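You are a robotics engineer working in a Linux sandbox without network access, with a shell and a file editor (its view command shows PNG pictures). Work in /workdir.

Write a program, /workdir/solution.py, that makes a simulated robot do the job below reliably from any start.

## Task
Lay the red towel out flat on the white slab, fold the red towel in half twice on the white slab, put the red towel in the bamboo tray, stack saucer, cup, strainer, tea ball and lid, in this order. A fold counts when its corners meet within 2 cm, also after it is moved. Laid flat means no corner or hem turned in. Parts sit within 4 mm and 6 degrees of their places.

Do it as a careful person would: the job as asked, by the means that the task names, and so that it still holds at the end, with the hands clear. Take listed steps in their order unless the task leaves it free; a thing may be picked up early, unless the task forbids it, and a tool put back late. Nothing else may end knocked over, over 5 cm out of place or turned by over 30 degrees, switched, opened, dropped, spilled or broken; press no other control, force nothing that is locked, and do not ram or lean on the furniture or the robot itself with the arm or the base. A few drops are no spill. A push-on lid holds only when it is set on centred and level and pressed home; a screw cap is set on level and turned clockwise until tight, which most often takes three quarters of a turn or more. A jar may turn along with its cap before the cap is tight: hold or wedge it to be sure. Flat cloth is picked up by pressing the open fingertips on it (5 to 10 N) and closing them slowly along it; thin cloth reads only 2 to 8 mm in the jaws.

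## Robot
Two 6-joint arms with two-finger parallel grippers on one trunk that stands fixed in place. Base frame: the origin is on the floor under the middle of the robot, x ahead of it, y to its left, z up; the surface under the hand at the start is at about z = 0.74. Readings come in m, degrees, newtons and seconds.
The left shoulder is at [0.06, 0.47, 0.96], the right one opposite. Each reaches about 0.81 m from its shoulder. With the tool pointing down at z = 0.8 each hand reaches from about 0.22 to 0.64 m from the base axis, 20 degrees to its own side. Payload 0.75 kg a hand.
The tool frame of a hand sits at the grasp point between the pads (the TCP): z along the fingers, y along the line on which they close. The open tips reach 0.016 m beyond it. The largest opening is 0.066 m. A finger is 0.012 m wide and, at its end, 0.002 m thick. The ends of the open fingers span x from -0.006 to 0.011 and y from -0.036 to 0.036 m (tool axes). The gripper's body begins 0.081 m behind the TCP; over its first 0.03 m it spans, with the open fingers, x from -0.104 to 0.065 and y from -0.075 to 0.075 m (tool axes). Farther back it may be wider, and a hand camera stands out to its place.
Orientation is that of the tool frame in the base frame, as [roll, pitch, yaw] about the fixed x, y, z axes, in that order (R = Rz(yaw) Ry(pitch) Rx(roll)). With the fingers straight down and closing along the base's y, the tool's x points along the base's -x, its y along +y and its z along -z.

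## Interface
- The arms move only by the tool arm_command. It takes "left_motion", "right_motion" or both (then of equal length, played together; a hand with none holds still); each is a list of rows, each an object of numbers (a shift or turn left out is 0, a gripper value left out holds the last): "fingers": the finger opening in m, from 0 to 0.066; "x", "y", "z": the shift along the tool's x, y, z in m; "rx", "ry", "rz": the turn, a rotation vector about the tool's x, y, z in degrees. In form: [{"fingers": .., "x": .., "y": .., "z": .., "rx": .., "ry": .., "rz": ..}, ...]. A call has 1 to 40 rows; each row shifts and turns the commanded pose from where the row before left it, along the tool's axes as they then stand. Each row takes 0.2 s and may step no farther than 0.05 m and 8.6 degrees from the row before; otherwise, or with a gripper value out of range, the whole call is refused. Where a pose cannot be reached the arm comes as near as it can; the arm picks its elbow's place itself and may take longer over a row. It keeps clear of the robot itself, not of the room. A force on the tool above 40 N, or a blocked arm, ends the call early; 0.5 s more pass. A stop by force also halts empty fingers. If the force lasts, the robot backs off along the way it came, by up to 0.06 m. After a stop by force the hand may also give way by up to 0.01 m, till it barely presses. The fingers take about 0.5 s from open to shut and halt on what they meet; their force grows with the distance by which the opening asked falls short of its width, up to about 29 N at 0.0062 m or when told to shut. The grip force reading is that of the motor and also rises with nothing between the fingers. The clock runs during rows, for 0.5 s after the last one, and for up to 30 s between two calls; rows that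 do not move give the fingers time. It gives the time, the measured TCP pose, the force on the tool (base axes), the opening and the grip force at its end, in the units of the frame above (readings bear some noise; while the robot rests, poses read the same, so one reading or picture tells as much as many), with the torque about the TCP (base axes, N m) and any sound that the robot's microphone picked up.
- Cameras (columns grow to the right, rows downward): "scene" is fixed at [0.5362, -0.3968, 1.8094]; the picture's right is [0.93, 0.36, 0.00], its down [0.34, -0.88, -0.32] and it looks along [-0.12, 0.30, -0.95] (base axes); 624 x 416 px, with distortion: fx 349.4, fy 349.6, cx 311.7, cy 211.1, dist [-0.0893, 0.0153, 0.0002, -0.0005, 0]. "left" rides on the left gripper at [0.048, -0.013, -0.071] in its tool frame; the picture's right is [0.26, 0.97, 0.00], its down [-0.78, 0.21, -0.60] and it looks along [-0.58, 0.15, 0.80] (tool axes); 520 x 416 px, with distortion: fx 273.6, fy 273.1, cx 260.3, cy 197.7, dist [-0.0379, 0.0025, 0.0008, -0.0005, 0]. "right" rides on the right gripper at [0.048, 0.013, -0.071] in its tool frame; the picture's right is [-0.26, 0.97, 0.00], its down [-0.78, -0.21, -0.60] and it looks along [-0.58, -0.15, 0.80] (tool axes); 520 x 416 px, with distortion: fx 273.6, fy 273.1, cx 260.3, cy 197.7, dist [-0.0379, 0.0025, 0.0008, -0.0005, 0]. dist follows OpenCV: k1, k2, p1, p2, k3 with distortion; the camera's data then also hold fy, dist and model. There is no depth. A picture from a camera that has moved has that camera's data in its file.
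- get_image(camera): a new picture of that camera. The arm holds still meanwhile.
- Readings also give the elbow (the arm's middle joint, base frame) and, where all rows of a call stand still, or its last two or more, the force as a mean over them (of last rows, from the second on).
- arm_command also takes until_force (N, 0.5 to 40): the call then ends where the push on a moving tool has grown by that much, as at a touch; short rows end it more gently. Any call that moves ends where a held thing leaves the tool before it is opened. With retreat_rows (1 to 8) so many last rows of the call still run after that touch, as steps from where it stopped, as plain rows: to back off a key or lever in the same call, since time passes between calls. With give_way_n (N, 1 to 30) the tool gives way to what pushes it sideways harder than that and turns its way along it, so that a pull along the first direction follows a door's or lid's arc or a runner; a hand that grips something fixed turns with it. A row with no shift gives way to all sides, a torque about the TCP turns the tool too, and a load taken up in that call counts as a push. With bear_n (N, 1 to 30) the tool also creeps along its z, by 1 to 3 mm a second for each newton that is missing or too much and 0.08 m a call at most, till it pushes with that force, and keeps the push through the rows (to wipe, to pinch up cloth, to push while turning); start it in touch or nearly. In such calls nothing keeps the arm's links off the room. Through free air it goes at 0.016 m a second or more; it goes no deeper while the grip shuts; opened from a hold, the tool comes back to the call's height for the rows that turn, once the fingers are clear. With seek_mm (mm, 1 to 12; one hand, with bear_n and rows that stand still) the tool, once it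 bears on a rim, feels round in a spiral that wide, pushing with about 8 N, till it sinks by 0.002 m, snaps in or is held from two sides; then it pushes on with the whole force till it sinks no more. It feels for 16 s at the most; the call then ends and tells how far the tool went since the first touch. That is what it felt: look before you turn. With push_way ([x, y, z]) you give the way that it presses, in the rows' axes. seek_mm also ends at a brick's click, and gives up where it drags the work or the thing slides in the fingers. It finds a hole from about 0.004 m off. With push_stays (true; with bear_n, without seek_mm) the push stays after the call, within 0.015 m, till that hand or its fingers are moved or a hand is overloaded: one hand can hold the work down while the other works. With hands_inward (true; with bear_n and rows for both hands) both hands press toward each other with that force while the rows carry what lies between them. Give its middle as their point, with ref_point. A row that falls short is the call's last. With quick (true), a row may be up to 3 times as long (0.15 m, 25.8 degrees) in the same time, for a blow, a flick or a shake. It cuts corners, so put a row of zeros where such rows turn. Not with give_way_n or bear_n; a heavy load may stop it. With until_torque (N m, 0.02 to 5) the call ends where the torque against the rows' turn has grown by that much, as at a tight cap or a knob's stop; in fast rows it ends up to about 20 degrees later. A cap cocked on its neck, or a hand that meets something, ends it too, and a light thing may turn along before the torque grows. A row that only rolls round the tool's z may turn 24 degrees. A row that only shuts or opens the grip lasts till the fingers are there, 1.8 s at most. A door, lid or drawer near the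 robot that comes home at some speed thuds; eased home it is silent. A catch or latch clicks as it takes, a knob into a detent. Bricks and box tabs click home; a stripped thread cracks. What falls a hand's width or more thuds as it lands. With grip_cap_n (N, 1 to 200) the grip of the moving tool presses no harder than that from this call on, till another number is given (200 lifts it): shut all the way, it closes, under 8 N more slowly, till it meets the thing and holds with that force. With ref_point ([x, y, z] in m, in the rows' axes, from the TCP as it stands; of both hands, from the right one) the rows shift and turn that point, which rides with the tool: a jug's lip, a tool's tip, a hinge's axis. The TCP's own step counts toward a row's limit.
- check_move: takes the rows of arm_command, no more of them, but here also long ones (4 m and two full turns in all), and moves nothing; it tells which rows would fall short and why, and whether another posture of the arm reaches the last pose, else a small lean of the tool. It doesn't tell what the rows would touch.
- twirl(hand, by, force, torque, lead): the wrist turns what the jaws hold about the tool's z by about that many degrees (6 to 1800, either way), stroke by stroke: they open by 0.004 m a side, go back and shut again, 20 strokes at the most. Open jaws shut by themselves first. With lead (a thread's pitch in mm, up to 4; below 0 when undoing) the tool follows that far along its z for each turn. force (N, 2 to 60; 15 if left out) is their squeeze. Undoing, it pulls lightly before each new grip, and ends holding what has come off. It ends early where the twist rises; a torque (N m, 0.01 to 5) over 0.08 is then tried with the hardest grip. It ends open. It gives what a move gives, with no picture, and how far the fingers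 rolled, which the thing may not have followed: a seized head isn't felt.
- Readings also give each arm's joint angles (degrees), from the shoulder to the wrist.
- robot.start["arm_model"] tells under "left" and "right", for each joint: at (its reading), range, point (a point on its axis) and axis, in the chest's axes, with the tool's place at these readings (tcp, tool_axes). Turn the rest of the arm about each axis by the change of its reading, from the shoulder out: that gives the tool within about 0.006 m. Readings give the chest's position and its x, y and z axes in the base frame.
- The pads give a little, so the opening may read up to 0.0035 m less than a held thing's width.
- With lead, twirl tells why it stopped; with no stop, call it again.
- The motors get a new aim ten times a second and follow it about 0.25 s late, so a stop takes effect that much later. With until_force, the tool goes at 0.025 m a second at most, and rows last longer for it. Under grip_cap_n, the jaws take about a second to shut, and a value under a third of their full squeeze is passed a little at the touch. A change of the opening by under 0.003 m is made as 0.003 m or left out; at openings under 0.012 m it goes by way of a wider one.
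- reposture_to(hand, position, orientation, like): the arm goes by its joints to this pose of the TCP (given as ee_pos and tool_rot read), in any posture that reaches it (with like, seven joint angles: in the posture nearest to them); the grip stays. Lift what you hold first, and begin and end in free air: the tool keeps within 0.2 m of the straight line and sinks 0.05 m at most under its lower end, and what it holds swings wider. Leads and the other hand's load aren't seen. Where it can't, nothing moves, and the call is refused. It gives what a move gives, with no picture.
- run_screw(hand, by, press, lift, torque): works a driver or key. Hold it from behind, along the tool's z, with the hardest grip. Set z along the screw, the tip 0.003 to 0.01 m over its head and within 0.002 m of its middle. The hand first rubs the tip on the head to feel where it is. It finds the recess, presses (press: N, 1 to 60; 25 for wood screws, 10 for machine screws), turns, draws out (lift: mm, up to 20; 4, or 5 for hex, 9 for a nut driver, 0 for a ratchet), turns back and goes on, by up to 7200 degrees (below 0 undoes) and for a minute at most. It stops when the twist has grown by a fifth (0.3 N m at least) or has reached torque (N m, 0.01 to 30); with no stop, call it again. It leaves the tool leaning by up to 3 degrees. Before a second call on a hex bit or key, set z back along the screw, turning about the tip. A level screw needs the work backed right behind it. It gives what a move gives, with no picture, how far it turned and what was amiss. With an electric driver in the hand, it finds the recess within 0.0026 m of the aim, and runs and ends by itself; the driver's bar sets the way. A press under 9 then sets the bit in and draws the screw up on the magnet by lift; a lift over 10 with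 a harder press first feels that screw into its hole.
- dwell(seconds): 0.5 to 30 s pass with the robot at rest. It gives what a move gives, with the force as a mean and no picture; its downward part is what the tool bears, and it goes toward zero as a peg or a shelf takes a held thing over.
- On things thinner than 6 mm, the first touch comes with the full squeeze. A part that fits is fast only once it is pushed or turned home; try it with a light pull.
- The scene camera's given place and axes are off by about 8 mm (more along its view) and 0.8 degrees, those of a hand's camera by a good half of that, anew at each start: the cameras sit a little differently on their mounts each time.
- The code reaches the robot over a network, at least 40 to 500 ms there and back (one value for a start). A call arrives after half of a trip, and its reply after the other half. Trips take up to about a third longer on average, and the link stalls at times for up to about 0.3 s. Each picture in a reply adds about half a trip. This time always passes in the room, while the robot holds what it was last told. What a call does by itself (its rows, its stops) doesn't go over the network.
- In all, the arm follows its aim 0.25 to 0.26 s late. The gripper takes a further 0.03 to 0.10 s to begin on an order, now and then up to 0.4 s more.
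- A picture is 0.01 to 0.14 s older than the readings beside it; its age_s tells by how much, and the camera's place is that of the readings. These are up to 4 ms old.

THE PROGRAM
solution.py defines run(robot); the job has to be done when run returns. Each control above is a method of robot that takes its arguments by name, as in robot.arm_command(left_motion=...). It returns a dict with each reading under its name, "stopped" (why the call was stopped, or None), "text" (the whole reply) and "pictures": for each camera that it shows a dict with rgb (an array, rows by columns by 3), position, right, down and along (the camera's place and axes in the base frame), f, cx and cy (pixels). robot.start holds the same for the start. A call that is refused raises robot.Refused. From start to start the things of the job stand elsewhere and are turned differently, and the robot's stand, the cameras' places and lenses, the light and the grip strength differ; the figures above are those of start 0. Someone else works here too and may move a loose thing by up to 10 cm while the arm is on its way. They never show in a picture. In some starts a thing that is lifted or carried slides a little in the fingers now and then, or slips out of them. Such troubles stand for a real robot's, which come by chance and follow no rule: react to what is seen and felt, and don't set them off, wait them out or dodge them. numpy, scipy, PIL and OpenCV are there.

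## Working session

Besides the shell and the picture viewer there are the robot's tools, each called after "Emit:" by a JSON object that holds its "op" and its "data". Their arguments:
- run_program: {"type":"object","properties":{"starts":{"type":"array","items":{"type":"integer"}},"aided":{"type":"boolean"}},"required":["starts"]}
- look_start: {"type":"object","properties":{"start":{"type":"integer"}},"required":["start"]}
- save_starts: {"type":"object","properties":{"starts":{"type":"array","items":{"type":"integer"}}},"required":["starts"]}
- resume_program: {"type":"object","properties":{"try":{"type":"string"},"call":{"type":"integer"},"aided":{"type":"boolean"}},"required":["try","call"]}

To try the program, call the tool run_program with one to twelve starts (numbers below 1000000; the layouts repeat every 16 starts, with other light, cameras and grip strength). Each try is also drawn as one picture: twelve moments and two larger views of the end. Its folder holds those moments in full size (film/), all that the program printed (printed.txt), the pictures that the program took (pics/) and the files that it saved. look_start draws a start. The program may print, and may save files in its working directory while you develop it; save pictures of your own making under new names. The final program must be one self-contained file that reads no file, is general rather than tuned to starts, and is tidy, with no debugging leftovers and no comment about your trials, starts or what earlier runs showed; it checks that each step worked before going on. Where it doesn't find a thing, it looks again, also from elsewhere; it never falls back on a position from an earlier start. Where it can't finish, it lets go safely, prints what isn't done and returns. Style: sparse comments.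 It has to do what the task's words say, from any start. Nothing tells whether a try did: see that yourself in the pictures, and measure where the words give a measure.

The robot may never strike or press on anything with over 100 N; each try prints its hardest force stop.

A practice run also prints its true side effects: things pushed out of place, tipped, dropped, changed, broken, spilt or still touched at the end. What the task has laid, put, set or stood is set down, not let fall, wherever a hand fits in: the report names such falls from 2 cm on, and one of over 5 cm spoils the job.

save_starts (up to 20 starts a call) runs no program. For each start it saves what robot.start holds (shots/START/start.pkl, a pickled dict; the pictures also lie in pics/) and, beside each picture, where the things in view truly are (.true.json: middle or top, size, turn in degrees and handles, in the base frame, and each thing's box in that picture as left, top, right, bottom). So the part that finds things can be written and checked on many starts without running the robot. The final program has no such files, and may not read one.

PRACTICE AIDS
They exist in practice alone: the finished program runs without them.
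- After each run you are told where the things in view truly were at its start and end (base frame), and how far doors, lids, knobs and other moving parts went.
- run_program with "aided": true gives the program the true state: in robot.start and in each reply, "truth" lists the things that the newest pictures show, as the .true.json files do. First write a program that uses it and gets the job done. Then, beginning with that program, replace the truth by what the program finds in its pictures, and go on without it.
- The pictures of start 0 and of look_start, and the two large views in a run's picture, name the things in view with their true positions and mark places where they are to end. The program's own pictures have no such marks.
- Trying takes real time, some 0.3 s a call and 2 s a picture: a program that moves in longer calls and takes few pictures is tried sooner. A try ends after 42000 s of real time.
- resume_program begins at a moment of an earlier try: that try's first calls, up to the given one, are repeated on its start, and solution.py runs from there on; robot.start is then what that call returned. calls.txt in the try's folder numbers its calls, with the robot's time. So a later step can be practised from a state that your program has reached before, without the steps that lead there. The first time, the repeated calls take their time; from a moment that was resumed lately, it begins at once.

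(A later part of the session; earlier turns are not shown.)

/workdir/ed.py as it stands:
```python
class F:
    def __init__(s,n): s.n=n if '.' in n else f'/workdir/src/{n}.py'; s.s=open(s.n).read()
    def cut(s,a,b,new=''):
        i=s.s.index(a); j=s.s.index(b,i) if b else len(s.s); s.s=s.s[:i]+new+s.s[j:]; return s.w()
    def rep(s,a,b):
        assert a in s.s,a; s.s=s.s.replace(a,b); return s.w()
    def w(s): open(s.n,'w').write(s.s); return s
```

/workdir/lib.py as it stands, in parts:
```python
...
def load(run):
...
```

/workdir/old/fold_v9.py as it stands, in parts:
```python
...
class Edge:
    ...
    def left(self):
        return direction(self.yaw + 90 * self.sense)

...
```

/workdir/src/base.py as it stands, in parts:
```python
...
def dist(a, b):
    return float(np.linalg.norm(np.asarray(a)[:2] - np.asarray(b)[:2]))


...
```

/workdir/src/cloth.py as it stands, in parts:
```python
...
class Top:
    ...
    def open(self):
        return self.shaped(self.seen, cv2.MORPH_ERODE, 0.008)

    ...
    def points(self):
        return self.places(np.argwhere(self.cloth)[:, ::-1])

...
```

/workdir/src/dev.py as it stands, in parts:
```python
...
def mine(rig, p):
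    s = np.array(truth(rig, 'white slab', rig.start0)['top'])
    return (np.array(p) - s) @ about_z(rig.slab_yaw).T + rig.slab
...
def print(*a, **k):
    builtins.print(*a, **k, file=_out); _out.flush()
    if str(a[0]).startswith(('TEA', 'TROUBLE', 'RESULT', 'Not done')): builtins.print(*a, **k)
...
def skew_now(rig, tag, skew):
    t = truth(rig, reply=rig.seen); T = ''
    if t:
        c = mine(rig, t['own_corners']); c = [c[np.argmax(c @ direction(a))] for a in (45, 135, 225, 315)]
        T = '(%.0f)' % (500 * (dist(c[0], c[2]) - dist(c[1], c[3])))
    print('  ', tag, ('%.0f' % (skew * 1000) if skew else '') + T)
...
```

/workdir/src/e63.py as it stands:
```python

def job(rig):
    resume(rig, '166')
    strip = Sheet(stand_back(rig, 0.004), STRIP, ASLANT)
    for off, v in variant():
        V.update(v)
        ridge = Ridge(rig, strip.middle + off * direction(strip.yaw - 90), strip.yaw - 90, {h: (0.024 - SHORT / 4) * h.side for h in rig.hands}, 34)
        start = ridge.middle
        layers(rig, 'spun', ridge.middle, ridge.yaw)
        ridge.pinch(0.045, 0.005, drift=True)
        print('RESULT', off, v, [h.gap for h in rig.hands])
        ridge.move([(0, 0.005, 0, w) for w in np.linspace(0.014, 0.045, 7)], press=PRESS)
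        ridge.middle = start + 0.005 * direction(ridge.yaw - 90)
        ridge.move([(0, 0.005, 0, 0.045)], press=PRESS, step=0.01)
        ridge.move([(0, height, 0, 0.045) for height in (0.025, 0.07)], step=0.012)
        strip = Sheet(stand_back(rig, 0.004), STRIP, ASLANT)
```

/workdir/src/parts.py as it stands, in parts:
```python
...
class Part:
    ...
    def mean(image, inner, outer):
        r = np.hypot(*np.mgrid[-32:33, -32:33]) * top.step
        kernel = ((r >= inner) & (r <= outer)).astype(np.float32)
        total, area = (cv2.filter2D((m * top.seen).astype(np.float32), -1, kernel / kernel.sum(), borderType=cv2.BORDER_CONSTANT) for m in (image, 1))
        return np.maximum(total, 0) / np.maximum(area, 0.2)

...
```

```bash
cd /workdir && python3 - <<'E'
from ed import F
f=F('flat')
f.rep("dist(points[1], points[3])) / 2\n","dist(points[1], points[3])) / 2 - SKEW\n")
f.rep("if abs(skew) < 0.0035 or not pulls_left","if abs(skew) < 0.003 or not pulls_left")
f.rep("BLUNT = np.array([113.0, 120, 120, 113])\n","BLUNT = np.array([113.0, 120, 120, 113])\nSKEW = -0.004       # lengthens the packet's lowest layer, which always lands a little slack\n")
f.rep("skew_now(rig, 'shear', skew) #D","skew_now(rig, 'shear', skew + SKEW) #D")
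E
sed -n 1,45p src/parts.py; grep -n "def ball_in" -A32 src/parts.py; grep -n "def tea_report" -A14 src/dev.py; grep -h -A60 '^cup' runs/172_start69/mine.txt | cut -c1-200; python3 - <<'E'
import json,glob
t=json.load(open(glob.glob('/workdir/shots/0/pics/*left.true.json')[0]))
for x in (t if isinstance(t,list) else t.get('things',t)): 
    if 'ball' in str(x)[:80] or 'strainer' in str(x)[:60]: print(x)
E
```

```text
# ---------------------------------------------------------------- seeing the tea things

BOARD_TOP = 0.01
ROUND = np.array([direction(a) for a in range(0, 360, 6)])


class Part:
    """A round thing. Its rings are (radius, height over the foot, thickness, side on which green lies: 1 inside, -1 outside, 0 any).

    grip is (width, height, how far the fingertips go past it, force); seat is the foot's height over that of the part it stands in."""

    def __init__(self, name, radius, height, rings, grip=None, base=None, seat=0.0):
        self.name, self.radius, self.height, self.rings = name, radius, height, np.array(rings)
        self.grip, self.base, self.seat = grip, base, seat
        self.foot, self.home, self.axis, self.placed = None, None, UP, False


def tea_set():
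    saucer = Part('saucer', 0.051, 0.0145, [(0.0504, 0.0145, 0.003, 1), (0.0272, 0.012, 0, 0)])
    cup = Part('cup', 0.031, 0.066, [(0.0273, 0.066, 0, -1), (0.031, 0.066, 0, 0)], (0.062, 0.06, 0.012, 22), saucer, 0.005)
    strainer = Part('strainer', 0.0314, 0.043, [(0.0314, 0.043, 0.002, 0), (0.0231, 0.043, 0, 0)], (0.0628, 0.042, 0.006, 12), cup, 0.0255)
    ball = Part('tea ball', 0.013, 0.026, [(0.0123, 0.0113, 0, 0)], (0.026, 0.0113, 0.004, 6), strainer, 0.002)
    lid = Part('lid', 0.032, 0.033, [(0.0322, 0.01, 0.003, 0), (0.0083, 0.031, 0, 0)], (0.017, 0.024, 0.007, 22), strainer, 0.036)
    return saucer, cup, strainer, ball, lid


PARTS = SAUCER, CUP, STRAINER, BALL, LID = tea_set()


def greenness(rgb):
    r, g, b = np.moveaxis(rgb, -1, 0)
    return (g - np.maximum(r, b)) / (g + 0.1)


def likeness(top, part):
    """How much the surroundings of each point look like this part from above, and how much of them is seen."""
    def mean(image, inner, outer):
        r = np.hypot(*np.mgrid[-32:33, -32:33]) * top.step
        kernel = ((r >= inner) & (r <= outer)).astype(np.float32)
        total, area = (cv2.filter2D((m * top.seen).astype(np.float32), -1, kernel / kernel.sum(), borderType=cv2.BORDER_CONSTANT) for m in (image, 1))
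        return np.maximum(total, 0) / np.maximum(area, 0.2)

    rgb = cv2.GaussianBlur(top.rgb, (0, 0), 0.6)
172:def ball_in(view, floor):
173-    """The tea ball's foot on the strainer's floor, or None."""
174-    top = Top(view, floor + BALL.rings[0, 1] * UP, 0.025, 0.0005)
175-    r, _, b = np.moveaxis(cv2.GaussianBlur(top.rgb, (0, 0), 1.5), -1, 0)
176-    brown = (r - b) / (r + 0.05)
177-    if top.value(brown, floor + 0.003 * ROUND).mean() < 0.065:
178-        return None
179-    spots = floor + np.concatenate([k * ROUND for k in np.arange(0, 0.008, 0.0005)])
180-    inner, outer = (top.value(brown, spots[:, None] + k * ROUND) for k in (0.012, 0.0145))
181-    return spots[np.argmax(np.sqrt(np.maximum(inner - outer, 0)).mean(1))]
105:def tea_report(rig):
106-    T = {t['name']: t for d in LOG for t in d['truth'] or []}
107-    c = [np.array(T[n]['centre']) for n in ('green saucer', 'green tea cup', 'tea strainer', 'pressed tea ball', 'green cup lid')]
108-    print('TEA', [('%.1f' % (dist(c[a], c[b]) * 1000), '%.0f' % ((c[a][2] - c[b][2]) * 1000)) for a, b in ((1, 0), (2, 1), (3, 2), (4, 2))], rig.last['clock'])
109-import builtins, io
110-_out = open('mine.txt', 'w')
111-def print(*a, **k):
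112-    builtins.print(*a, **k, file=_out); _out.flush()
113-    if str(a[0]).startswith(('TEA', 'TROUBLE', 'RESULT', 'Not done')): builtins.print(*a, **k)
114-def tell(rig, tag):
115-    t = truth(rig, reply=rig.seen)
116-    if t: print('  [%s t=%.0f]' % (tag, rig.last['clock']), ((mine(rig, t['own_corners']) - rig.table * UP) * 1000).round().astype(int).tolist(), 'open', t['lies_open'], 'top', t['top_z'])
117-    return t
118-
119-def from_corner(rig, p):
cup 584.0
   at grip [-0.  -0.9  0.2] tilt 0 gap 0.0608 19.5
   low [ 0.9 -0.2 -0.4] 0.97
   down [-0.1  0.2  2.6] [ 6.1 -5.3 -4.1]
   see cup [0.3668 0.245  0.7542] tilt 0 support 0.94 T[ 0.2 -0.4 -0.5] t0
   cup off [-0.3  0.5  5.7] 0.54
strainer 611.6
   at grip [0.5 0.5 0.2] tilt 0 gap 0.0623 9.9
   see cup [0.3673 0.2453 0.7537] tilt 0 support 0.98 T[ 0.7 -0.1 -1. ] t0
   low [ 0.  -0.2 -0.4] 0.82
   down [1.  0.3 5.6] [ 6.9 -4.7 -4. ]
   see strainer [0.3679 0.2448 0.7796] tilt 0 support 0.93 T[ 0.2 -0.6 -0.6] t0
tea ball 640.5
   at grip [ 0.2 -0.1  0.1] tilt 0 gap 0.0252 4.3
   at grip [-0.1 -0.   0.1] tilt 0 gap 0.0248 5.5
   see strainer [0.3676 0.2445 0.7792] tilt 0 support 0.94 T[-0.  -0.8 -1. ] t0
   low [-0.4  0.1 -0.6] 0.64
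   down [ 0.5 -1.  22.4] [ 0.5 -0.3  3.3]
   ball [1.2 1.6 0. ] T[ 0.4  0.  -0.7] t25
lid 716.7
   see lid [0.6408 0.3468 0.743 ] tilt 20 support 0.70 T[ 0.8  0.3 -4.1] t23
   at grip [ 0.4 -0.7  2.4] tilt 24 gap 0.0158 19.0
   in hand [1.1 1.4 2. ] [-2.8 -1.9 -0.2] [0.58 0.76] 0.0158 T[ 0.9  0.2 -1.2] t3
   see strainer [0.3678 0.2442 0.7787] tilt 0 support 0.91 T[ 0.2 -1.3 -1.5] t0
   low [-2.3  0.6 -0.3] 0.59
   down [-0.2 -0.3  3.4] [ 0.1 -0.5  3.6]
   see lid [0.3678 0.245  0.8126] tilt 2 support 0.85 T[ 0.6  0.1 -3.6] t0
TEA [('1.4', '31'), ('0.0', '14'), ('2.2', '-7'), ('0.0', '31')] 752.2
{'name': 'tea strainer', 'centre': [0.634, 0.316, 0.761], 'size': [0.063, 0.063, 0.043], 'yaw': 72.0, 'tilt': 0, 'foot_top_z': [0.74, 0.783], 'box': [248, 208, 282, 243]}
{'name': 'pressed tea ball', 'centre': [0.535, 0.277, 0.762], 'size': [0.026, 0.026, 0.026], 'yaw': -91.0, 'tilt': 13, 'foot_top_z': [0.745, 0.779], 'box': [249, 168, 265, 184]}
```

```bash
cd /workdir && for f in runs/1[6-7]*_start*/mine.txt; do t=$(grep -h '^TEA' $f); [ -n "$t" ] && echo "${f:5:11} $(grep -h '   ball ' $f | tail -1 | cut -c8-70) | $(echo $t | sed "s/, '[-0-9]*')//g; s/[(']//g")"; done; cat bl.py | head -30; ls runs/172_start69; cat runs/172_start69/printed.txt | tail -12 | cut -c1-900
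```

```text
161_start32  [2.2 1.2 0. ] T[ 0.3 -0.5 -0.7] t25 | TEA [2.2, 1.4, 1.4, 1.0] 1286.7
161_start33  [0.7 0.7 0. ] T[0.4 0.4 3.5] t25 | TEA [0.0, 2.0, 1.0, 1.0] 1264.0
161_start34  [-0.6  2.9  0. ] T[ 0.5 -0.9  0.6] t25 | TEA [1.4, 1.0, 3.6, 0.0] 1224.2
161_start35  [ 0.7 -1.3  0. ] T[ 0.2 -0.4  0.3] t25 | TEA [1.4, 1.0, 1.0, 1.0] 1196.7
161_start36  [-0.7  3.4  0. ] T[1.2 0.9 0.6] t25 | TEA [0.0, 1.0, 3.2, 1.0] 1345.1
161_start37  [ 2.  -0.4  0. ] T[ 0.5  0.  -0.5] t25 | TEA [2.2, 2.0, 1.0, 0.0] 1364.2
161_start38  | TEA [0.0, 1.0, 1465.5, 301.5] 1419.7
161_start39  [ 3.7 -3.3  0. ] T[ 5.   0.6 -0.7] t136 | TEA [1.0, 1.0, 8.1, 0.0] 1176.2
161_start40  [ 0.2 -1.   0. ] T[ 0.2 -0.1 -0. ] t25 | TEA [1.0, 1.0, 0.0, 0.0] 983.4
161_start41  [ 1.5 -0.3  0. ] T[ 1.5 -2.2  0.6] t25 | TEA [0.0, 1.0, 0.0, 1.0] 1458.0
161_start42  [ 0.9 -0.4  0. ] T[-0.9 -0.7  0.1] t25 | TEA [0.0, 1.4, 1.0, 0.0] 956.5
161_start43  [-0.5  2.4  0. ] T[0.6 1.1 0.7] t25 | TEA [1.0, 1.0, 3.2, 0.0] 1534.0
165_start44  [-0.5 -0.1  0. ] T[ 0.8 -0.1  1. ] t32 | TEA [2.0, 2.2, 3.2, 1.0] 1216.1
165_start45  [-0.5 -0.9  0. ] T[ 0.5 -0.7 -0.1] t25 | TEA [1.0, 1.0, 1.0, 1.0] 1032.0
165_start46  [ 0.7 -1.3  0. ] T[ 0.5 -0.7 -0.4] t25 | TEA [2.2, 0.0, 1.0, 1.4] 1193.8
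165_start47  [-0.4 -0.9  0. ] T[ 0.5  0.1 -0.6] t25 | TEA [0.0, 1.0, 2.0, 0.0] 817.8
165_start48  [ 0.6 -0.8  0. ] T[-0.7  0.7  0.4] t32 | TEA [1.0, 1.0, 2.2, 1.0] 1160.1
165_start49  [-1.   4.9  0. ] T[0.5 1.6 3.6] t25 | TEA [1.0, 1.4, 4.5, 1.0] 764.0
165_start50  [-0.3 -1.   0. ] T[0.  0.1 0.4] t25 | TEA [1.4, 2.2, 1.0, 1.0] 1139.0
165_start51  [ 1.7 -1.   0. ] T[-0.7 -0.5 -0. ] t25 | TEA [2.2, 1.4, 4.5, 0.0] 606.6
165_start52  [ 0.3 -1.   0. ] T[1.6 0.1 0.5] t25 | TEA [1.0, 2.0, 1.4, 0.0] 902.7
165_start53  [ 1.  -1.7  0. ] T[ 0.3 -0.7 -0.5] t25 | TEA [1.0, 1.4, 0.0, 0.0] 1176.3
165_start54  [ 0.7 -1.3  0. ] T[ 0.1  0.3 -0.1] t25 | TEA [0.0, 1.4, 4.1, 0.0] 690.1
165_start55  [-1.3 -0.7  0. ] T[ 1.7 -2.1 -0.3] t34 | TEA [2.0, 2.2, 6.1, 1.0] 1171.2
166_start56  [0.5 0.1 0. ] T[ 0.7 -0.   0.3] t25 | TEA [1.0, 1.4, 1.0, 1.0] 814.9
166_start57  [ 1.5 -2.6  0. ] T[ 0.  -0.6  0.5] t25 | TEA [2.2, 2.0, 4.1, 0.0] 799.5
166_start58  [ 0.5 -1.4  0. ] T[-0.5  0.4  0.3] t25 | TEA [1.0, 1.0, 1.4, 1.0] 964.9
166_start59  [ 2.4 -0.8  0. ] T[1.  0.4 0.9] t25 | TEA [1.0, 1.0, 3.0, 1.0] 812.4
166_start60  [0.2 0.4 0. ] T[0.3 0.8 0.1] t25 | TEA [3.2, 0.0, 1.0, 1.0] 942.5
166_start61  [ 1.3 -1.5  0. ] T[ 0.6 -1.5 -0.9] t25 | TEA [1.4, 1.0, 0.0, 1.0] 1445.0
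166_start62  [ 0.9 -1.2  0. ] T[-0.4 -0.3  0.2] t25 | TEA [1.0, 2.0, 1.0, 0.0] 1054.3
166_start63  [-0.1  1.   0. ] T[ 0.4 -0.9 -1. ] t25 | TEA [1.0, 1.0, 1.0, 0.0] 816.6
166_start64  [-3.5  0.4  0. ] T[-1.4  0.5 -0.5] t25 | TEA [1.0, 2.0, 4.0, 1.0] 891.5
166_start65  [1.  0.1 0. ] T[-0.1  0.1  2.8] t25 | TEA [1.0, 1.0, 1.0, 1.0] 1010.6
166_start66  [ 0.3 -1.5  0. ] T[-0.1 -0.9  0.4] t25 | TEA [1.0, 1.4, 1.0, 0.0] 867.9
166_start71  | TEA [9153.8, 8904.3, 77.0, 160.3] 842.1
172_start69  [1.2 1.6 0. ] T[ 0.4  0.  -0.7] t25 | TEA [1.4, 0.0, 2.2, 0.0] 752.2
172_start75  [0.4 3.5 0. ] T[1.8 0.8 0.6] t25 | TEA [1.4, 1.4, 3.2, 1.0] 887.1
172_start76  [2.2 1.2 0. ] T[-0.2  0.9  0.1] t25 | TEA [3.2, 2.2, 3.2, 0.0] 867.3
import pickle,sys,glob,numpy as np
for pat in sys.argv[1:]:
  for f in sorted(glob.glob(f'runs/{pat}*/log.pkl')):
    D=pickle.load(open(f,'rb')); S=None; s=f[5:-8]+':'; last=None
    for d in D['pics']:
        T={t['name']:t for t in d['truth'] or []}
        S=T.get('tea strainer',S)
        b=T.get('pressed tea ball')
        if b and S:
            e=(np.array(b['centre'])-S['centre'])*1000
            if np.hypot(*e[:2])<15 and e[2]<40:
                k='%s t%d S%s'%(e.round().astype(int).tolist(),b['tilt'],(np.array(S['centre'][:2])*1000).round().astype(int).tolist())
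                if k!=last: s+=' | %s@%d %s'%(d['tag'],d['clock'],k)
                last=k
    print(s)
calls.txt
film
film.png
log.pkl
mine.txt
pics
printed.txt
solution.py
RESULT t=567 pairs 4 3 cross 6 10 all 10 [[-110, 53, 10], [-107, 52, 7], [-117, 50, 8], [-115, 50, 10]]
TEA [('1.4', '31'), ('0.0', '14'), ('2.2', '-7'), ('0.0', '31')] 752.2
```

```bash
cd /workdir && grep -l -i "nudge\|centre_ball\|shove" src/*.py old/* runs/16[1-5]_start*/solution.py | head; f=$(grep -l -i "def nudge" src/*.py old/* runs/*/solution.py | tail -1); echo $f; grep -A26 "def nudge" $f; python3 bl.py 172_start 165_start5[145] 166_start57 166_start64| cut -c1-420
```

```text
src/tea_roll.py

172_start67:
172_start68:
172_start69: | down@710 [2, -2, 12] t32 S[367, 245] | inspect@716 [1, 1, -7] t25 S[367, 245] | down@744 [2, 1, -7] t25 S[366, 245]
172_start70:
172_start72:
172_start73:
172_start74:
172_start75: | down@849 [2, 0, 12] t33 S[380, 340] | inspect@856 [-1, 3, -7] t25 S[381, 340] | down@880 [0, 3, -7] t29 S[380, 340] | inspect@884 [-1, 3, -7] t25 S[380, 340]
172_start76: | place@804 [3, 0, 40] t22 S[303, 358] | down@808 [2, 0, 7] t22 S[304, 357] | inspect@819 [2, 2, -7] t25 S[304, 357] | down@857 [1, 3, -8] t25 S[303, 358] | inspect@864 [1, 3, -7] t25 S[303, 358]
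172_start77:
172_start78:
172_start79:
165_start51: | down@536 [2, -1, 12] t26 S[343, 299] | inspect@542 [3, 0, -7] t25 S[343, 299] | down@573 [3, 0, -8] t25 S[345, 297] | inspect@578 [2, 6, -7] t33 S[344, 299] | place@588 [2, 4, -7] t25 S[343, 298] | down@599 [2, 4, -8] t24 S[340, 301] | inspect@603 [2, 4, -8] t25 S[341, 301]
165_start54: | place@645 [3, 2, 40] t25 S[324, 244] | down@651 [1, -2, 11] t25 S[324, 244] | inspect@657 [2, -1, -7] t25 S[323, 244] | inspect@676 [0, -1, -7] t25 S[324, 244] | down@682 [1, -4, -9] t33 S[324, 244] | inspect@687 [1, -4, -8] t32 S[324, 244]
165_start55: | place@1115 [-1, -1, 40] t30 S[679, 282] | down@1126 [0, 0, 10] t30 S[679, 283] | inspect@1133 [-2, -1, -7] t34 S[678, 283] | inspect@1136 [-5, -2, -7] t25 S[678, 283] | down@1162 [-6, -1, -7] t25 S[678, 282]
166_start57: | down@764 [2, -1, 8] t32 S[305, 279] | inspect@770 [1, -4, -7] t25 S[305, 279] | down@792 [2, -4, -7] t25 S[303, 279] | inspect@796 [1, -4, -7] t25 S[303, 279]
166_start64: | place@849 [1, -1, 40] t26 S[318, 258] | down@853 [2, 0, 10] t26 S[318, 258] | inspect@859 [-3, 0, -7] t25 S[319, 258] | inspect@879 [-4, 1, -7] t25 S[319, 258] | down@884 [-2, 0, -7] t31 S[318, 259] | inspect@888 [-4, 0, -7] t25 S[318, 259]
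```

```bash
cd /workdir && grep -i -n "nudge" src/tea_roll.py; grep -n "^def " src/tea_roll.py | tail -8; sed -n '/^def centre_ball/,/^def stack/p;/^def roll/,/^def stack/p' src/tea_roll.py | head -70; grep -n "" src/e63.py | head -20; grep -h -A40 '^tea ball' runs/165_start51/mine.txt | cut -c1-160
```

```text
132:def search(rig, h, parts, views=3):
144:def inspect(rig, h, part, R=None):
173:def locate(rig, h, part, R=None):
183:def pick(rig, h, part):
215:def holding(h, target, yaw):
222:def place(rig, h, yaw, bias):
259:def centre_ball(rig, h):
284:def stack(rig):
def centre_ball(rig, h):
    """The tea ball rocks back when it is rolled. So the fingertips roll it half the way and turn it round, and it rocks on."""
    for _ in range(6):
        off = at(BALL.foot - seat_of(BALL), 0)
        if np.linalg.norm(off) < 0.0028:
            return
        crown = seat_of(BALL) + (BALL.height - 0.0035) * UP
        side = wrap(heading(off) - h.bearing(crown), 180)
        turns = -np.copysign(np.linspace(0, 165, 12), side)
        tools = [h.ease(crown, tool(h.bearing(crown) + side + turn)) for turn in turns]
        start, pivot = crown + off + 0.001 * unit(off), crown + 0.5 * off - 0.001 * UP
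        travel(rig, h, start + 0.035 * UP, tools[0])
        rig.fingers([h], 0.01)
        rig.go({h: (start + 0.005 * UP,)}, step=0.008)
        rig.settle([h], 0.0012, 5)
        rig.go({h: (start - 0.001 * UP,)}, step=0.003, free=False)
        a = (h.tip - start) * 1000, h.force
        rig.go({h: (start - 0.001 * UP - off,)}, step=0.003, free=False)
        rig.look(h, 'rolled'); print('   roll', a[0].round(1), a[1], ((h.tip - h.goal[0]) * 1000).round(1), h.force, off_truth(rig, BALL, seat_of(BALL), UP))
        rig.go({h: [(pivot + about_z(np.radians(turn)) @ (0.001 * unit(off) - 0.5 * off), R) for turn, R in zip(turns, tools)]}, turn=7.5, free=False)
        rig.look(h, 'turned'); print('   turn', ((h.tip - h.goal[0]) * 1000).round(1), h.force, off_truth(rig, BALL, seat_of(BALL), UP))
        rig.go({h: [(h.goal[0] + 0.006 * UP,), (h.goal[0] + 0.04 * UP,)]}, step=0.005)
        locate(rig, h, BALL)


def stack(rig):
1:
2:def job(rig):
3:    resume(rig, '166')
4:    strip = Sheet(stand_back(rig, 0.004), STRIP, ASLANT)
5:    for off, v in variant():
6:        V.update(v)
7:        ridge = Ridge(rig, strip.middle + off * direction(strip.yaw - 90), strip.yaw - 90, {h: (0.024 - SHORT / 4) * h.side for h in rig.hands}, 34)
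8:        start = ridge.middle
9:        layers(rig, 'spun', ridge.middle, ridge.yaw)
10:        ridge.pinch(0.045, 0.005, drift=True)
11:        print('RESULT', off, v, [h.gap for h in rig.hands])
12:        ridge.move([(0, 0.005, 0, w) for w in np.linspace(0.014, 0.045, 7)], press=PRESS)
13:        ridge.middle = start + 0.005 * direction(ridge.yaw - 90)
14:        ridge.move([(0, 0.005, 0, 0.045)], press=PRESS, step=0.01)
15:        ridge.move([(0, height, 0, 0.045) for height in (0.025, 0.07)], step=0.012)
16:        strip = Sheet(stand_back(rig, 0.004), STRIP, ASLANT)
tea ball 498.6
   at grip [-0.1  1.3 -0.4] tilt 0 gap 0.0252 4.2
   at grip [ 0.  -0.4  0.2] tilt 0 gap 0.0254 4.7
   see strainer [0.347  0.3003 0.7817] tilt 0 support 0.95 T[ 0.6 -0.9 -0.1] t0
   low [ 0.6  0.2 -0.3] 0.53
   down [ 0.2 -1.1 21.7] [-4.4  2.   0.4]
   ball [ 1.7 -1.   0. ] T[-0.7 -0.5 -0. ] t25
lid 542.9
   at grip [-0.5 -0.5 -1. ] tilt 30 gap 0.0159 18.7
   in hand [ 2.8 -0.3  0.1] [-0.1  0.1 -0. ] [0.76 0.72] 0.0159 T[-0.4 -1.   0.2] t4
   see strainer [0.3422 0.3025 0.7856] tilt 1 support 0.81 T[-4.1  2.1  3.7] t0
   base moved [-4.8  1.7  3.6]
   low [0. 0. 0.] nan
!! call not played 573.1 stopped in row 2 (left hand): the force on the tool passed its limit at 42 N (the readings are from after the stop); the commanded pose
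   down [ 2.8 -1.5  7.1] [0.3 0.8 2.6]
   see lid [0.3491 0.2995 0.8162] tilt 3 support 0.85 T[ 0.1 -0.2 -1.7] t0
   at grip [ 0.5 -0.9  0.7] tilt 0 gap 0.0157 18.8
   low [ 5.7 -2.4 -0.1] 1.0
   down [-0.5  0.1  2.9] [ 6.3 -3.3 -3.4]
   see lid [0.345  0.3013 0.816 ] tilt 3 support 0.84 T[ 0.1 -0.3 -1.9] t0
TEA [('2.2', '31'), ('1.4', '14'), ('4.5', '-8'), ('0.0', '31')] 606.6
```

```bash
cd /workdir && cat > bl3.py <<'E'
import pickle,sys,glob,numpy as np
A=[]
for pat in sys.argv[1:]:
  for f in sorted(glob.glob(f'runs/{pat}*/log.pkl')):
    D=pickle.load(open(f,'rb')); S=None; dn=None; fin=[]; rest=None; pre=[]
    for d in D['pics']:
        T={t['name']:t for t in d['truth'] or []}
        S=T.get('tea strainer',S); b=T.get('pressed tea ball')
        if b and S:
            e=(np.array(b['centre'])-S['centre'])*1000
            if np.hypot(*e[:2])<15 and e[2]<20:
                if e[2]>0 and d['tag']=='down': dn=(e,b['tilt'],b['yaw'],np.array(d['pic']['right']))
                elif e[2]<0 and dn: fin.append((e,b['tilt'],b['yaw']))
            elif not dn and b['centre'][2]<S['centre'][2]-0.02: pre.append((b['tilt'],round(b['yaw'])))
    if dn and fin:
        e=np.median([x[0] for x in fin[:4]],0)
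        y=np.degrees(np.arctan2(dn[3][1],dn[3][0]))-105
        c,s=np.cos(np.radians(y)),np.sin(np.radians(y)); M=np.array([[c,s],[-s,c]])
        A.append(np.r_[dn[0][:2],e[:2],M@dn[0][:2],M@e[:2]])
        print(f[5:8],f[14:16],'yaw %4.0f'%y,'rest',pre[-2:],'held',dn[1],round(dn[2]),'fin',fin[-1][1],round(fin[-1][2]),'hand frame: down',(M@dn[0][:2]).round(),'z',round(dn[0][2]),'end',(M@e[:2]).round(),'moved',(M@(e-dn[0])[:2]).round())
A=np.array(A); print(A.mean(0).round(1),A.std(0).round(1))
E
python3 bl3.py 165 166 172
```

```text
165 44 yaw  -23 rest [(32, -68), (32, -68)] held 32 -91 fin 25 -94 hand frame: down [1. 0.] z 12 end [0. 0.] moved [-1. -0.]
165 45 yaw  -33 rest [(26, -76), (25, -76)] held 27 -100 fin 25 -102 hand frame: down [0. 0.] z 12 end [-1. -1.] moved [-1. -1.]
165 46 yaw  -37 rest [(25, -87), (25, -87)] held 25 -98 fin 25 -97 hand frame: down [ 1. -0.] z 13 end [ 1. -1.] moved [-1. -1.]
165 47 yaw  -26 rest [(25, -87), (25, -87)] held 25 -105 fin 25 -114 hand frame: down [2. 1.] z 13 end [ 1. -2.] moved [-1. -3.]
165 48 yaw  -37 rest [(25, -83), (25, -83)] held 24 -108 fin 25 -111 hand frame: down [2. 0.] z 9 end [ 3. -0.] moved [ 1. -1.]
165 49 yaw  -17 rest [(32, -83), (32, -83)] held 32 -93 fin 25 -102 hand frame: down [1. 1.] z 12 end [-3.  3.] moved [-4.  2.]
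165 50 yaw  -26 rest [(25, -96), (25, -96)] held 27 -98 fin 25 -99 hand frame: down [ 2. -2.] z 14 end [ 0. -1.] moved [-2.  1.]
165 51 yaw  -29 rest [(25, -80), (25, -80)] held 26 -95 fin 25 -89 hand frame: down [2. 0.] z 12 end [3. 1.] moved [0. 1.]
165 52 yaw  -27 rest [(25, -78), (25, -78)] held 25 -93 fin 25 -94 hand frame: down [ 1. -0.] z 13 end [-0. -1.] moved [-2. -1.]
165 53 yaw  -39 rest [(25, -87), (25, -87)] held 25 -104 fin 25 -104 hand frame: down [ 2. -1.] z 11 end [1. 1.] moved [-1.  2.]
165 54 yaw  -46 rest [(25, -83), (25, -83)] held 25 -109 fin 32 -110 hand frame: down [ 2. -1.] z 11 end [2. 1.] moved [-0.  1.]
165 55 yaw  -18 rest [(25, -77), (25, -77)] held 30 -132 fin 25 -126 hand frame: down [0. 0.] z 10 end [-4. -3.] moved [-4. -3.]
166 56 yaw  -36 rest [(25, -80), (25, -80)] held 25 -93 fin 25 -99 hand frame: down [1. 2.] z 11 end [0. 0.] moved [-1. -2.]
166 57 yaw  -34 rest [(33, -89), (33, -89)] held 32 -101 fin 25 -99 hand frame: down [2. 0.] z 8 end [ 3. -3.] moved [ 1. -3.]
166 58 yaw  -42 rest [(25, -109), (25, -109)] held 25 -126 fin 25 -125 hand frame: down [ 2. -1.] z 14 end [ 2. -1.] moved [0. 0.]
166 59 yaw  -21 rest [(25, -92), (25, -92)] held 25 -95 fin 25 -96 hand frame: down [2. 1.] z 10 end [3. 1.] moved [1. 0.]
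166 60 yaw  -23 rest [(25, -68), (25, -68)] held 26 -90 fin 25 -90 hand frame: down [0. 0.] z 11 end [1. 0.] moved [1. 0.]
166 61 yaw  -33 rest [(25, -82), (25, -82)] held 26 -107 fin 25 -106 hand frame: down [ 1. -0.] z 13 end [ 1. -1.] moved [-1. -1.]
166 62 yaw  -37 rest [(25, -90), (25, -90)] held 25 -103 fin 25 -102 hand frame: down [ 3. -0.] z 14 end [ 1. -0.] moved [-1.  0.]
166 63 yaw  -27 rest [(32, -67), (32, -67)] held 33 -86 fin 25 -87 hand frame: down [ 1. -0.] z 12 end [-0.  1.] moved [-2.  1.]
166 64 yaw  -37 rest [(25, -81), (25, -81)] held 26 -104 fin 25 -111 hand frame: down [2. 1.] z 10 end [-2. -2.] moved [-4. -3.]
166 65 yaw  -17 rest [(25, -82), (25, -82)] held 26 -75 fin 25 -75 hand frame: down [2. 1.] z 13 end [2. 1.] moved [0. 0.]
166 66 yaw  -26 rest [(25, -95), (25, -95)] held 25 -99 fin 25 -99 hand frame: down [ 1. -0.] z 12 end [1. 0.] moved [-0.  1.]
172 69 yaw  -38 rest [(32, -82), (32, -82)] held 32 -105 fin 25 -106 hand frame: down [ 3. -0.] z 12 end [0. 1.] moved [-3.  2.]
172 75 yaw  -21 rest [(32, -94), (32, -94)] held 33 -96 fin 25 -97 hand frame: down [2. 1.] z 12 end [-2.  2.] moved [-4.  2.]
172 76 yaw  -22 rest [(25, -66), (25, -66)] held 22 -89 fin 25 -90 hand frame: down [2. 1.] z 7 end [1. 3.] moved [-1.  2.]
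[ 1.3 -0.7  0.3 -0.3  1.6  0.1  0.5  0. ] [0.7 1.  1.7 1.6 0.8 0.8 1.8 1.5]
```

```bash
cd /workdir && for f in runs/16[56]_start*/mine.txt runs/172_start*/mine.txt; do awk -v n=${f:5:3}s${f:14:2} '/^   angles/{a=$0; sub(/\] \[\[.*/,"]",a); sub(/^ *angles /,"",a); b=$0; sub(/.*\] \[\[/,"[[",b)} /^FLAT/{fl=$2" "$3; w=1} /^FOLD/{if(w){print n, fl, a, b, "=>", $7, $8; w=0}}' $f; done | sed 's/\.0//g; s/, /,/g'
```

```text
165s44 1 0.75 [104,90,85,88] [[-1,-2,1],[-4,-1,0],[-1,-3,7],[1,0,0]] => 1 6
165s45 1 0.749 [93,94,95,96] [[1,2,2],[-2,0,0],[0,-1,7],[-3,0,0]] => 2 6
165s46 0.99 0.753 [103,116,96,97] [[-1,2,0],[3,-5,12],[-4,0,0],[1,1,0]] => 19 2
165s47 1 0.747 [96,91,88,101] [[1,2,0],[-2,0,0],[0,-2,0],[-1,1,4]] => 10 8
165s48 0.99 0.752 [93,101,101,109] [[3,2,0],[-4,0,9],[-2,0,1],[-1,1,0]] => 5 9
165s48 0.99 0.748 [99,103,100,105] [[2,0,0],[3,5,4],[-1,-1,1],[0,1,1]] => 7 5
165s49 1 0.746 [94,94,103,106] [[1,5,0],[-1,0,4],[2,0,2],[-3,1,0]] => 3 2
165s50 1 0.747 [98,90,91,85] [[1,-1,2],[-4,0,0],[-2,0,0],[2,0,5]] => 9 6
165s50 1 0.751 [100,111,106,109] [[-2,-2,0],[1,-4,10],[-1,-1,4],[-3,1,0]] => 3 6
165s51 1 0.756 [94,114,98,99] [[-1,1,5],[2,-3,15],[4,3,3],[1,2,0]] => 9 4
165s52 0.98 0.75 [98,91,93,104] [[1,-1,6],[-3,1,0],[-3,1,1],[-4,0,4]] => 9 9
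165s52 0.99 0.749 [87,97,96,92] [[5,0,2],[-1,2,0],[0,-1,0],[1,1,0]] => 4 7
165s54 0.99 0.75 [106,96,82,101] [[-2,-2,0],[-2,0,6],[-4,-2,0],[1,1,0]] => 5 5
165s55 0.98 0.753 [107,93,83,93] [[-4,2,0],[-3,0,0],[-1,-7,6],[1,1,0]] => 5 5
166s56 0.98 0.75 [100,105,103,102] [[2,2,5],[1,-3,9],[-3,1,0],[1,1,0]] => 24 5
166s57 0.99 0.753 [108,111,101,105] [[-2,-3,0],[5,-1,9],[-2,0,4],[-1,3,0]] => 7 6
166s58 0.99 0.75 [102,92,95,102] [[2,-1,2],[1,0,5],[-1,0,0],[2,4,2]] => 7 4
166s59 1 0.751 [88,96,120,102] [[4,-2,0],[-1,0,3],[4,5,10],[-2,1,1]] => 3 4
166s60 0.98 0.749 [99,96,91,89] [[1,1,0],[-4,-1,3],[-1,-3,2],[-3,-2,3]] => 2 5
166s60 0.99 0.748 [98,101,87,100] [[-1,-2,0],[-2,0,0],[-4,-2,0],[-4,2,5]] => 5 5
166s61 0.99 0.757 [102,111,113,99] [[-3,1,0],[-4,0,16],[1,1,9],[0,-1,0]] => 8 5
166s62 0.99 0.75 [95,97,113,103] [[1,1,0],[0,-1,0],[1,4,9],[3,2,3]] => 6 9
166s63 0.99 0.751 [92,92,94,102] [[2,-2,10],[-3,1,3],[-2,-3,5],[1,1,2]] => 12 12
166s64 0.99 0.749 [91,104,115,110] [[7,-1,0],[-1,1,6],[4,0,7],[-1,1,0]] => 7 4
166s64 1 0.745 [92,92,93,101] [[0,0,0],[-4,0,2],[-4,-2,3],[1,0,0]] => 3 3
166s65 1 0.752 [103,104,85,91] [[2,-2,0],[0,0,11],[-7,1,1],[2,-1,0]] => 3 4
166s65 1 0.745 [96,94,93,100] [[1,0,0],[0,0,0],[-2,0,1],[-1,2,0]] => 2 2
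166s66 0.98 0.751 [92,94,92,98] [[1,1,9],[-1,1,0],[-2,-3,7],[0,4,10]] => 16 13
166s71 0.98 0.753 [93,102,100,93] [[3,1,9],[-1,1,1],[-1,-1,5],[-1,2,8]] => 14 13
172s67 0.98 0.751 [94,98,95,105] [[0,1,0],[-2,-1,0],[-2,1,2],[1,0,0]] => 5 6
172s67 0.99 0.749 [94,97,99,98] [[-1,2,5],[-1,1,5],[-3,1,5],[0,0,0]] => 9 3
172s68 1 0.748 [91,98,109,89] [[1,2,7],[-3,-1,3],[0,6,6],[0,-1,3]] => 9 14
172s69 1 0.751 [92,95,94,105] [[0,3,0],[-2,0,5],[-2,-2,5],[0,-1,0]] => 5 5
172s70 0.99 0.752 [97,97,110,95] [[-4,1,0],[-2,3,6],[1,0,11],[2,0,1]] => 9 22
172s72 1 0.752 [101,110,92,100] [[-5,6,0],[2,-2,11],[-4,0,6],[1,0,0]] => 2 5
172s73 1 0.75 [100,106,101,94] [[-3,-1,0],[3,-1,9],[-2,-1,6],[2,0,0]] => 5 7
172s74 1 0.749 [93,120,99,97] [[1,-2,7],[5,-4,8],[0,0,0],[4,3,0]] => 2 13
172s74 1 0.75 [98,96,104,93] [[0,-1,2],[-3,1,8],[2,0,0],[3,3,0]] => 10 7
172s75 1 0.751 [93,98,115,94] [[2,-1,0],[-2,-1,0],[2,4,10],[1,1,0]] => 2 2
172s76 1 0.752 [98,89,91,87] [[3,0,3],[2,2,0],[-4,-1,0],[-1,1,2]] => 5 6
172s77 1 0.748 [94,90,90,97] [[0,-1,0],[-4,1,0],[-1,-2,0],[-3,0,5]] => 8 4
172s78 1 0.751 [93,95,81,103] [[1,5,3],[-3,0,4],[-3,1,4],[0,0,0]] => 7 5
172s79 0.99 0.747 [96,110,105,90] [[2,1,5],[0,-3,6],[1,0,0],[5,0,0]] => 5 11
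```

```bash
cd /workdir && python3 - <<'E'
import glob,re
import numpy as np
R={}
for f in sorted(glob.glob('runs/16[1-6]_start*/mine.txt')+glob.glob('runs/172_start*/mine.txt')):
    part=None; t=None
    for l in open(f):
        m=re.match(r'(cup|strainer|tea ball|lid) ([\d.]+)',l)
        if m: part=m[1]
        if not part: continue
        m=re.match(r'   low \[(.*)\] (\S+)',l)
        if m:
            v=np.array(m[1].split(),float); R.setdefault(part,[]).append((float(m[2]),round(float(np.hypot(*v[:2])),1)))
        if re.match(r'   SLIP|   base moved|!! |TROUBLE|   above',l): print(f[5:16],part,l.strip()[:110])
for p,v in R.items(): print(p,' '.join('%.2f/%.0f'%x for x in sorted(v,key=lambda x:np.nan_to_num(x[0]))))
E
sed -n '/^def fit_rings/,/^def measure/p' src/parts.py
```

```text
161_start32 strainer SLIP 0.0492 [0.6384 0.3181 0.8041]
161_start38 tea ball SLIP 0.0 [0.4549 0.3682 0.7856]
161_start38 tea ball above [ 2.4 -1.8 -0.1] 0.43
161_start38 tea ball above [ 1.7  0.1 -0.1] 0.48
161_start38 tea ball above [-4.  -3.9  0.1] 0.5
161_start38 tea ball above [ 1.5 -4.  -0.1] 0.45
161_start38 tea ball above [ 1.2 -1.9 -0.1] 0.5
161_start38 tea ball above [ 1.  -1.3 -0.1] 0.4
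161_start38 tea ball above [ 1.1 -0.4 -0.1] 0.45
161_start42 lid above [ 4.7 -0.9 -0.1] 0.47
165_start46 strainer SLIP 0.0487 [0.708  0.2267 0.8015]
165_start48 cup above [0.1 4.1 0.1] 0.05
165_start48 strainer SLIP 0.0371 [0.6411 0.3168 0.8085]
165_start49 strainer SLIP 0.0359 [0.4162 0.2594 0.8154]
165_start51 lid base moved [-4.8  1.7  3.6]
165_start51 lid !! call not played 573.1 stopped in row 2 (left hand): the force on the tool passed its limit at 42 N (the rea
165_start53 cup above [ 8.4 -3.7  0.1] 0.04
166_start66 strainer SLIP 0.044 [0.4324 0.3055 0.8184]
166_start71 cup SLIP 0.0003 [0.3612 0.4329 0.9004]
cup nan/0 nan/0 nan/0 0.74/1 0.82/1 0.86/0 0.86/1 0.90/1 0.91/1 0.91/1 0.93/2 0.94/0 0.94/0 0.95/1 0.95/1 0.95/1 0.95/1 0.96/1 0.96/1 0.97/1 0.97/1 1.00/1 1.00/1 1.00/0 1.00/1 1.00/1 1.00/1 1.00/1 1.00/1 1.00/1 1.00/1 1.00/1 1.00/1 1.00/1 1.00/0 1.00/0 1.00/1 1.00/2 1.00/1 1.00/1 1.00/0 1.00/0 1.00/0 1.00/2
strainer nan/0 nan/0 nan/0 nan/0 nan/0 0.42/2 0.54/3 0.56/2 0.68/1 0.72/2 0.74/1 0.82/0 0.82/0 0.84/0 0.84/1 0.84/1 0.84/1 0.85/0 0.86/1 0.87/0 0.88/1 0.88/1 0.90/3 0.92/1 0.93/0 0.96/0 0.97/0 0.98/0 0.99/1 0.99/0 1.00/2 1.00/0 1.00/0 1.00/1 1.00/1 1.00/1 1.00/0 1.00/0
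tea ball 0.19/3 0.20/7 0.26/1 0.27/2 0.30/2 0.40/1 0.48/0 0.48/0 0.49/1 0.50/0 0.53/1 0.53/0 0.55/0 0.55/1 0.57/2 0.58/1 0.58/1 0.59/1 0.59/1 0.60/0 0.60/0 0.61/0 0.61/1 0.61/2 0.62/0 0.62/0 0.63/1 0.63/0 0.63/0 0.63/0 0.63/1 0.64/0 0.64/0 0.67/0 0.67/0 0.69/0 0.70/0
lid nan/0 nan/0 nan/0 nan/0 nan/0 nan/0 nan/0 nan/0 nan/0 nan/0 nan/0 nan/0 0.29/4 0.47/2 0.51/1 0.59/2 0.61/0 0.66/1 0.66/1 0.71/1 0.81/0 0.83/1 0.84/1 0.85/0 0.86/0 0.86/1 0.88/0 0.90/0 0.90/0 0.91/0 0.94/0 0.96/0 0.96/0 0.97/1 1.00/2 1.00/0 1.00/6 1.00/1
def fit_rings(views, part, foot, axis=UP, reach=0.012, rise=0.003, lean=1.0):
    """Foot and axis for which the rings lie on edges, and the share of them that does (nan if they are out of sight).

    reach, rise and lean (degrees) tell how far off the first guess may be."""
    kinds = np.repeat(part.rings[:, 3], 60)

    def pose(z):
        return foot + z[:3] * [reach, reach, rise], turned(upright(axis) @ [*z[3:] * np.radians(lean), 0]) @ axis

    def strength(image, pixels, normals):
        step = sample(image, pixels - normals) - sample(image, pixels + normals)
        return np.where(kinds, np.maximum(2 * kinds * step[..., 3], 0), np.linalg.norm(step[..., :3], axis=-1))

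    def normals_at(view, z):
        pixels = ring_pixels(view, part, *pose(z))
        along = (np.roll(pixels.reshape(-1, 60, 2), 1, 1) - np.roll(pixels.reshape(-1, 60, 2), -1, 1)).reshape(-1, 2)
        normals = along[:, ::-1] * [1, -1] / (np.linalg.norm(along, axis=1)[:, None] + 1e-9)
        return pixels, normals * np.sign(np.sum(normals * (ring_pixels(view, part, *pose(z), 0.001) - pixels), 1))[:, None]

    def shown(view, pixels):
        return view.within(pixels, 3) & (sample(view.clear, pixels) > 0)

    images = []
    for view in views:
        rgb = cv2.GaussianBlur(view.rgb.astype(np.float32), (0, 0), 1.2) / view.white
        images.append(np.dstack([np.log(rgb + 0.1), greenness(rgb)]))
    pixel = min(np.linalg.norm(foot + part.height * UP - v.p) / v.f for v in views)
    steps = np.linspace(-1, 1, 2 * int(reach / pixel / 2) + 3)
    grid = np.array([(x, y, 0) for x in steps for y in steps])
    votes = np.zeros(len(grid))
    for view, image in zip(views, images):
        pixels = ring_pixels(view, part, foot + grid * reach, axis)
        votes += (np.sqrt(np.minimum(strength(image, pixels, 2 * normals_at(view, np.zeros(5))[1]), 0.8)) * shown(view, pixels)).sum(1)
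    z = np.r_[grid[votes.argmax()], 0, 0]
    for gate in (8, 5, 4) if part is BALL else (8, 5, 3, 2):
        found = []
        for view, image in zip(views, images):
            pixels, normals = normals_at(view, z)
            offsets = np.arange(-gate, gate + 0.1, 0.5)
            profile = strength(image, pixels + offsets[:, None, None] * normals, normals)
            k = np.clip(np.argmax(profile * (1 - 0.4 * (offsets[:, None] / gate) ** 2), 0), 1, len(offsets) - 2)
            before, peak, after = (profile[k + d, np.arange(len(k))] for d in (-1, 0, 1))
            shift = np.clip(0.5 * (before - after) / np.minimum(before - 2 * peak + after, -1e-6), -2, 2)
            edges = pixels + (offsets[k] + 0.5 * shift)[:, None] * normals
            seen = shown(view, pixels + gate * normals) & shown(view, pixels - gate * normals)
            found.append((view, edges, normals, seen, seen & (peak > 0.05) & (np.abs(shift) < 2)))

        def misses(z):
            return np.concatenate([np.sum((ring_pixels(view, part, *pose(z)) - edges) * normals, 1)[keep] for view, edges, normals, _, keep in found])

        if sum(f[3][:60].sum() for f in found) < 12:
            return foot, axis, np.nan
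        if not any(f[4].any() for f in found):
            return foot, axis, 0.0
        z = robust_fit(misses, z, max(gate / 3, 1.0), 3)
    on = [keep & (np.abs(np.sum((ring_pixels(view, part, *pose(z)) - edges) * normals, 1)) < 0.65 * gate) for view, edges, normals, _, keep in found]
    seen = np.sum([f[3] for f in found], 0).reshape(-1, 60).sum(1)
    weights = np.array([3, 1])[:len(seen)]
    return *pose(z), float(np.sum(on, 0).reshape(-1, 60).sum(1) @ weights / (seen @ weights))


def measure(views, part, guess, levels, reach=0.012):
```

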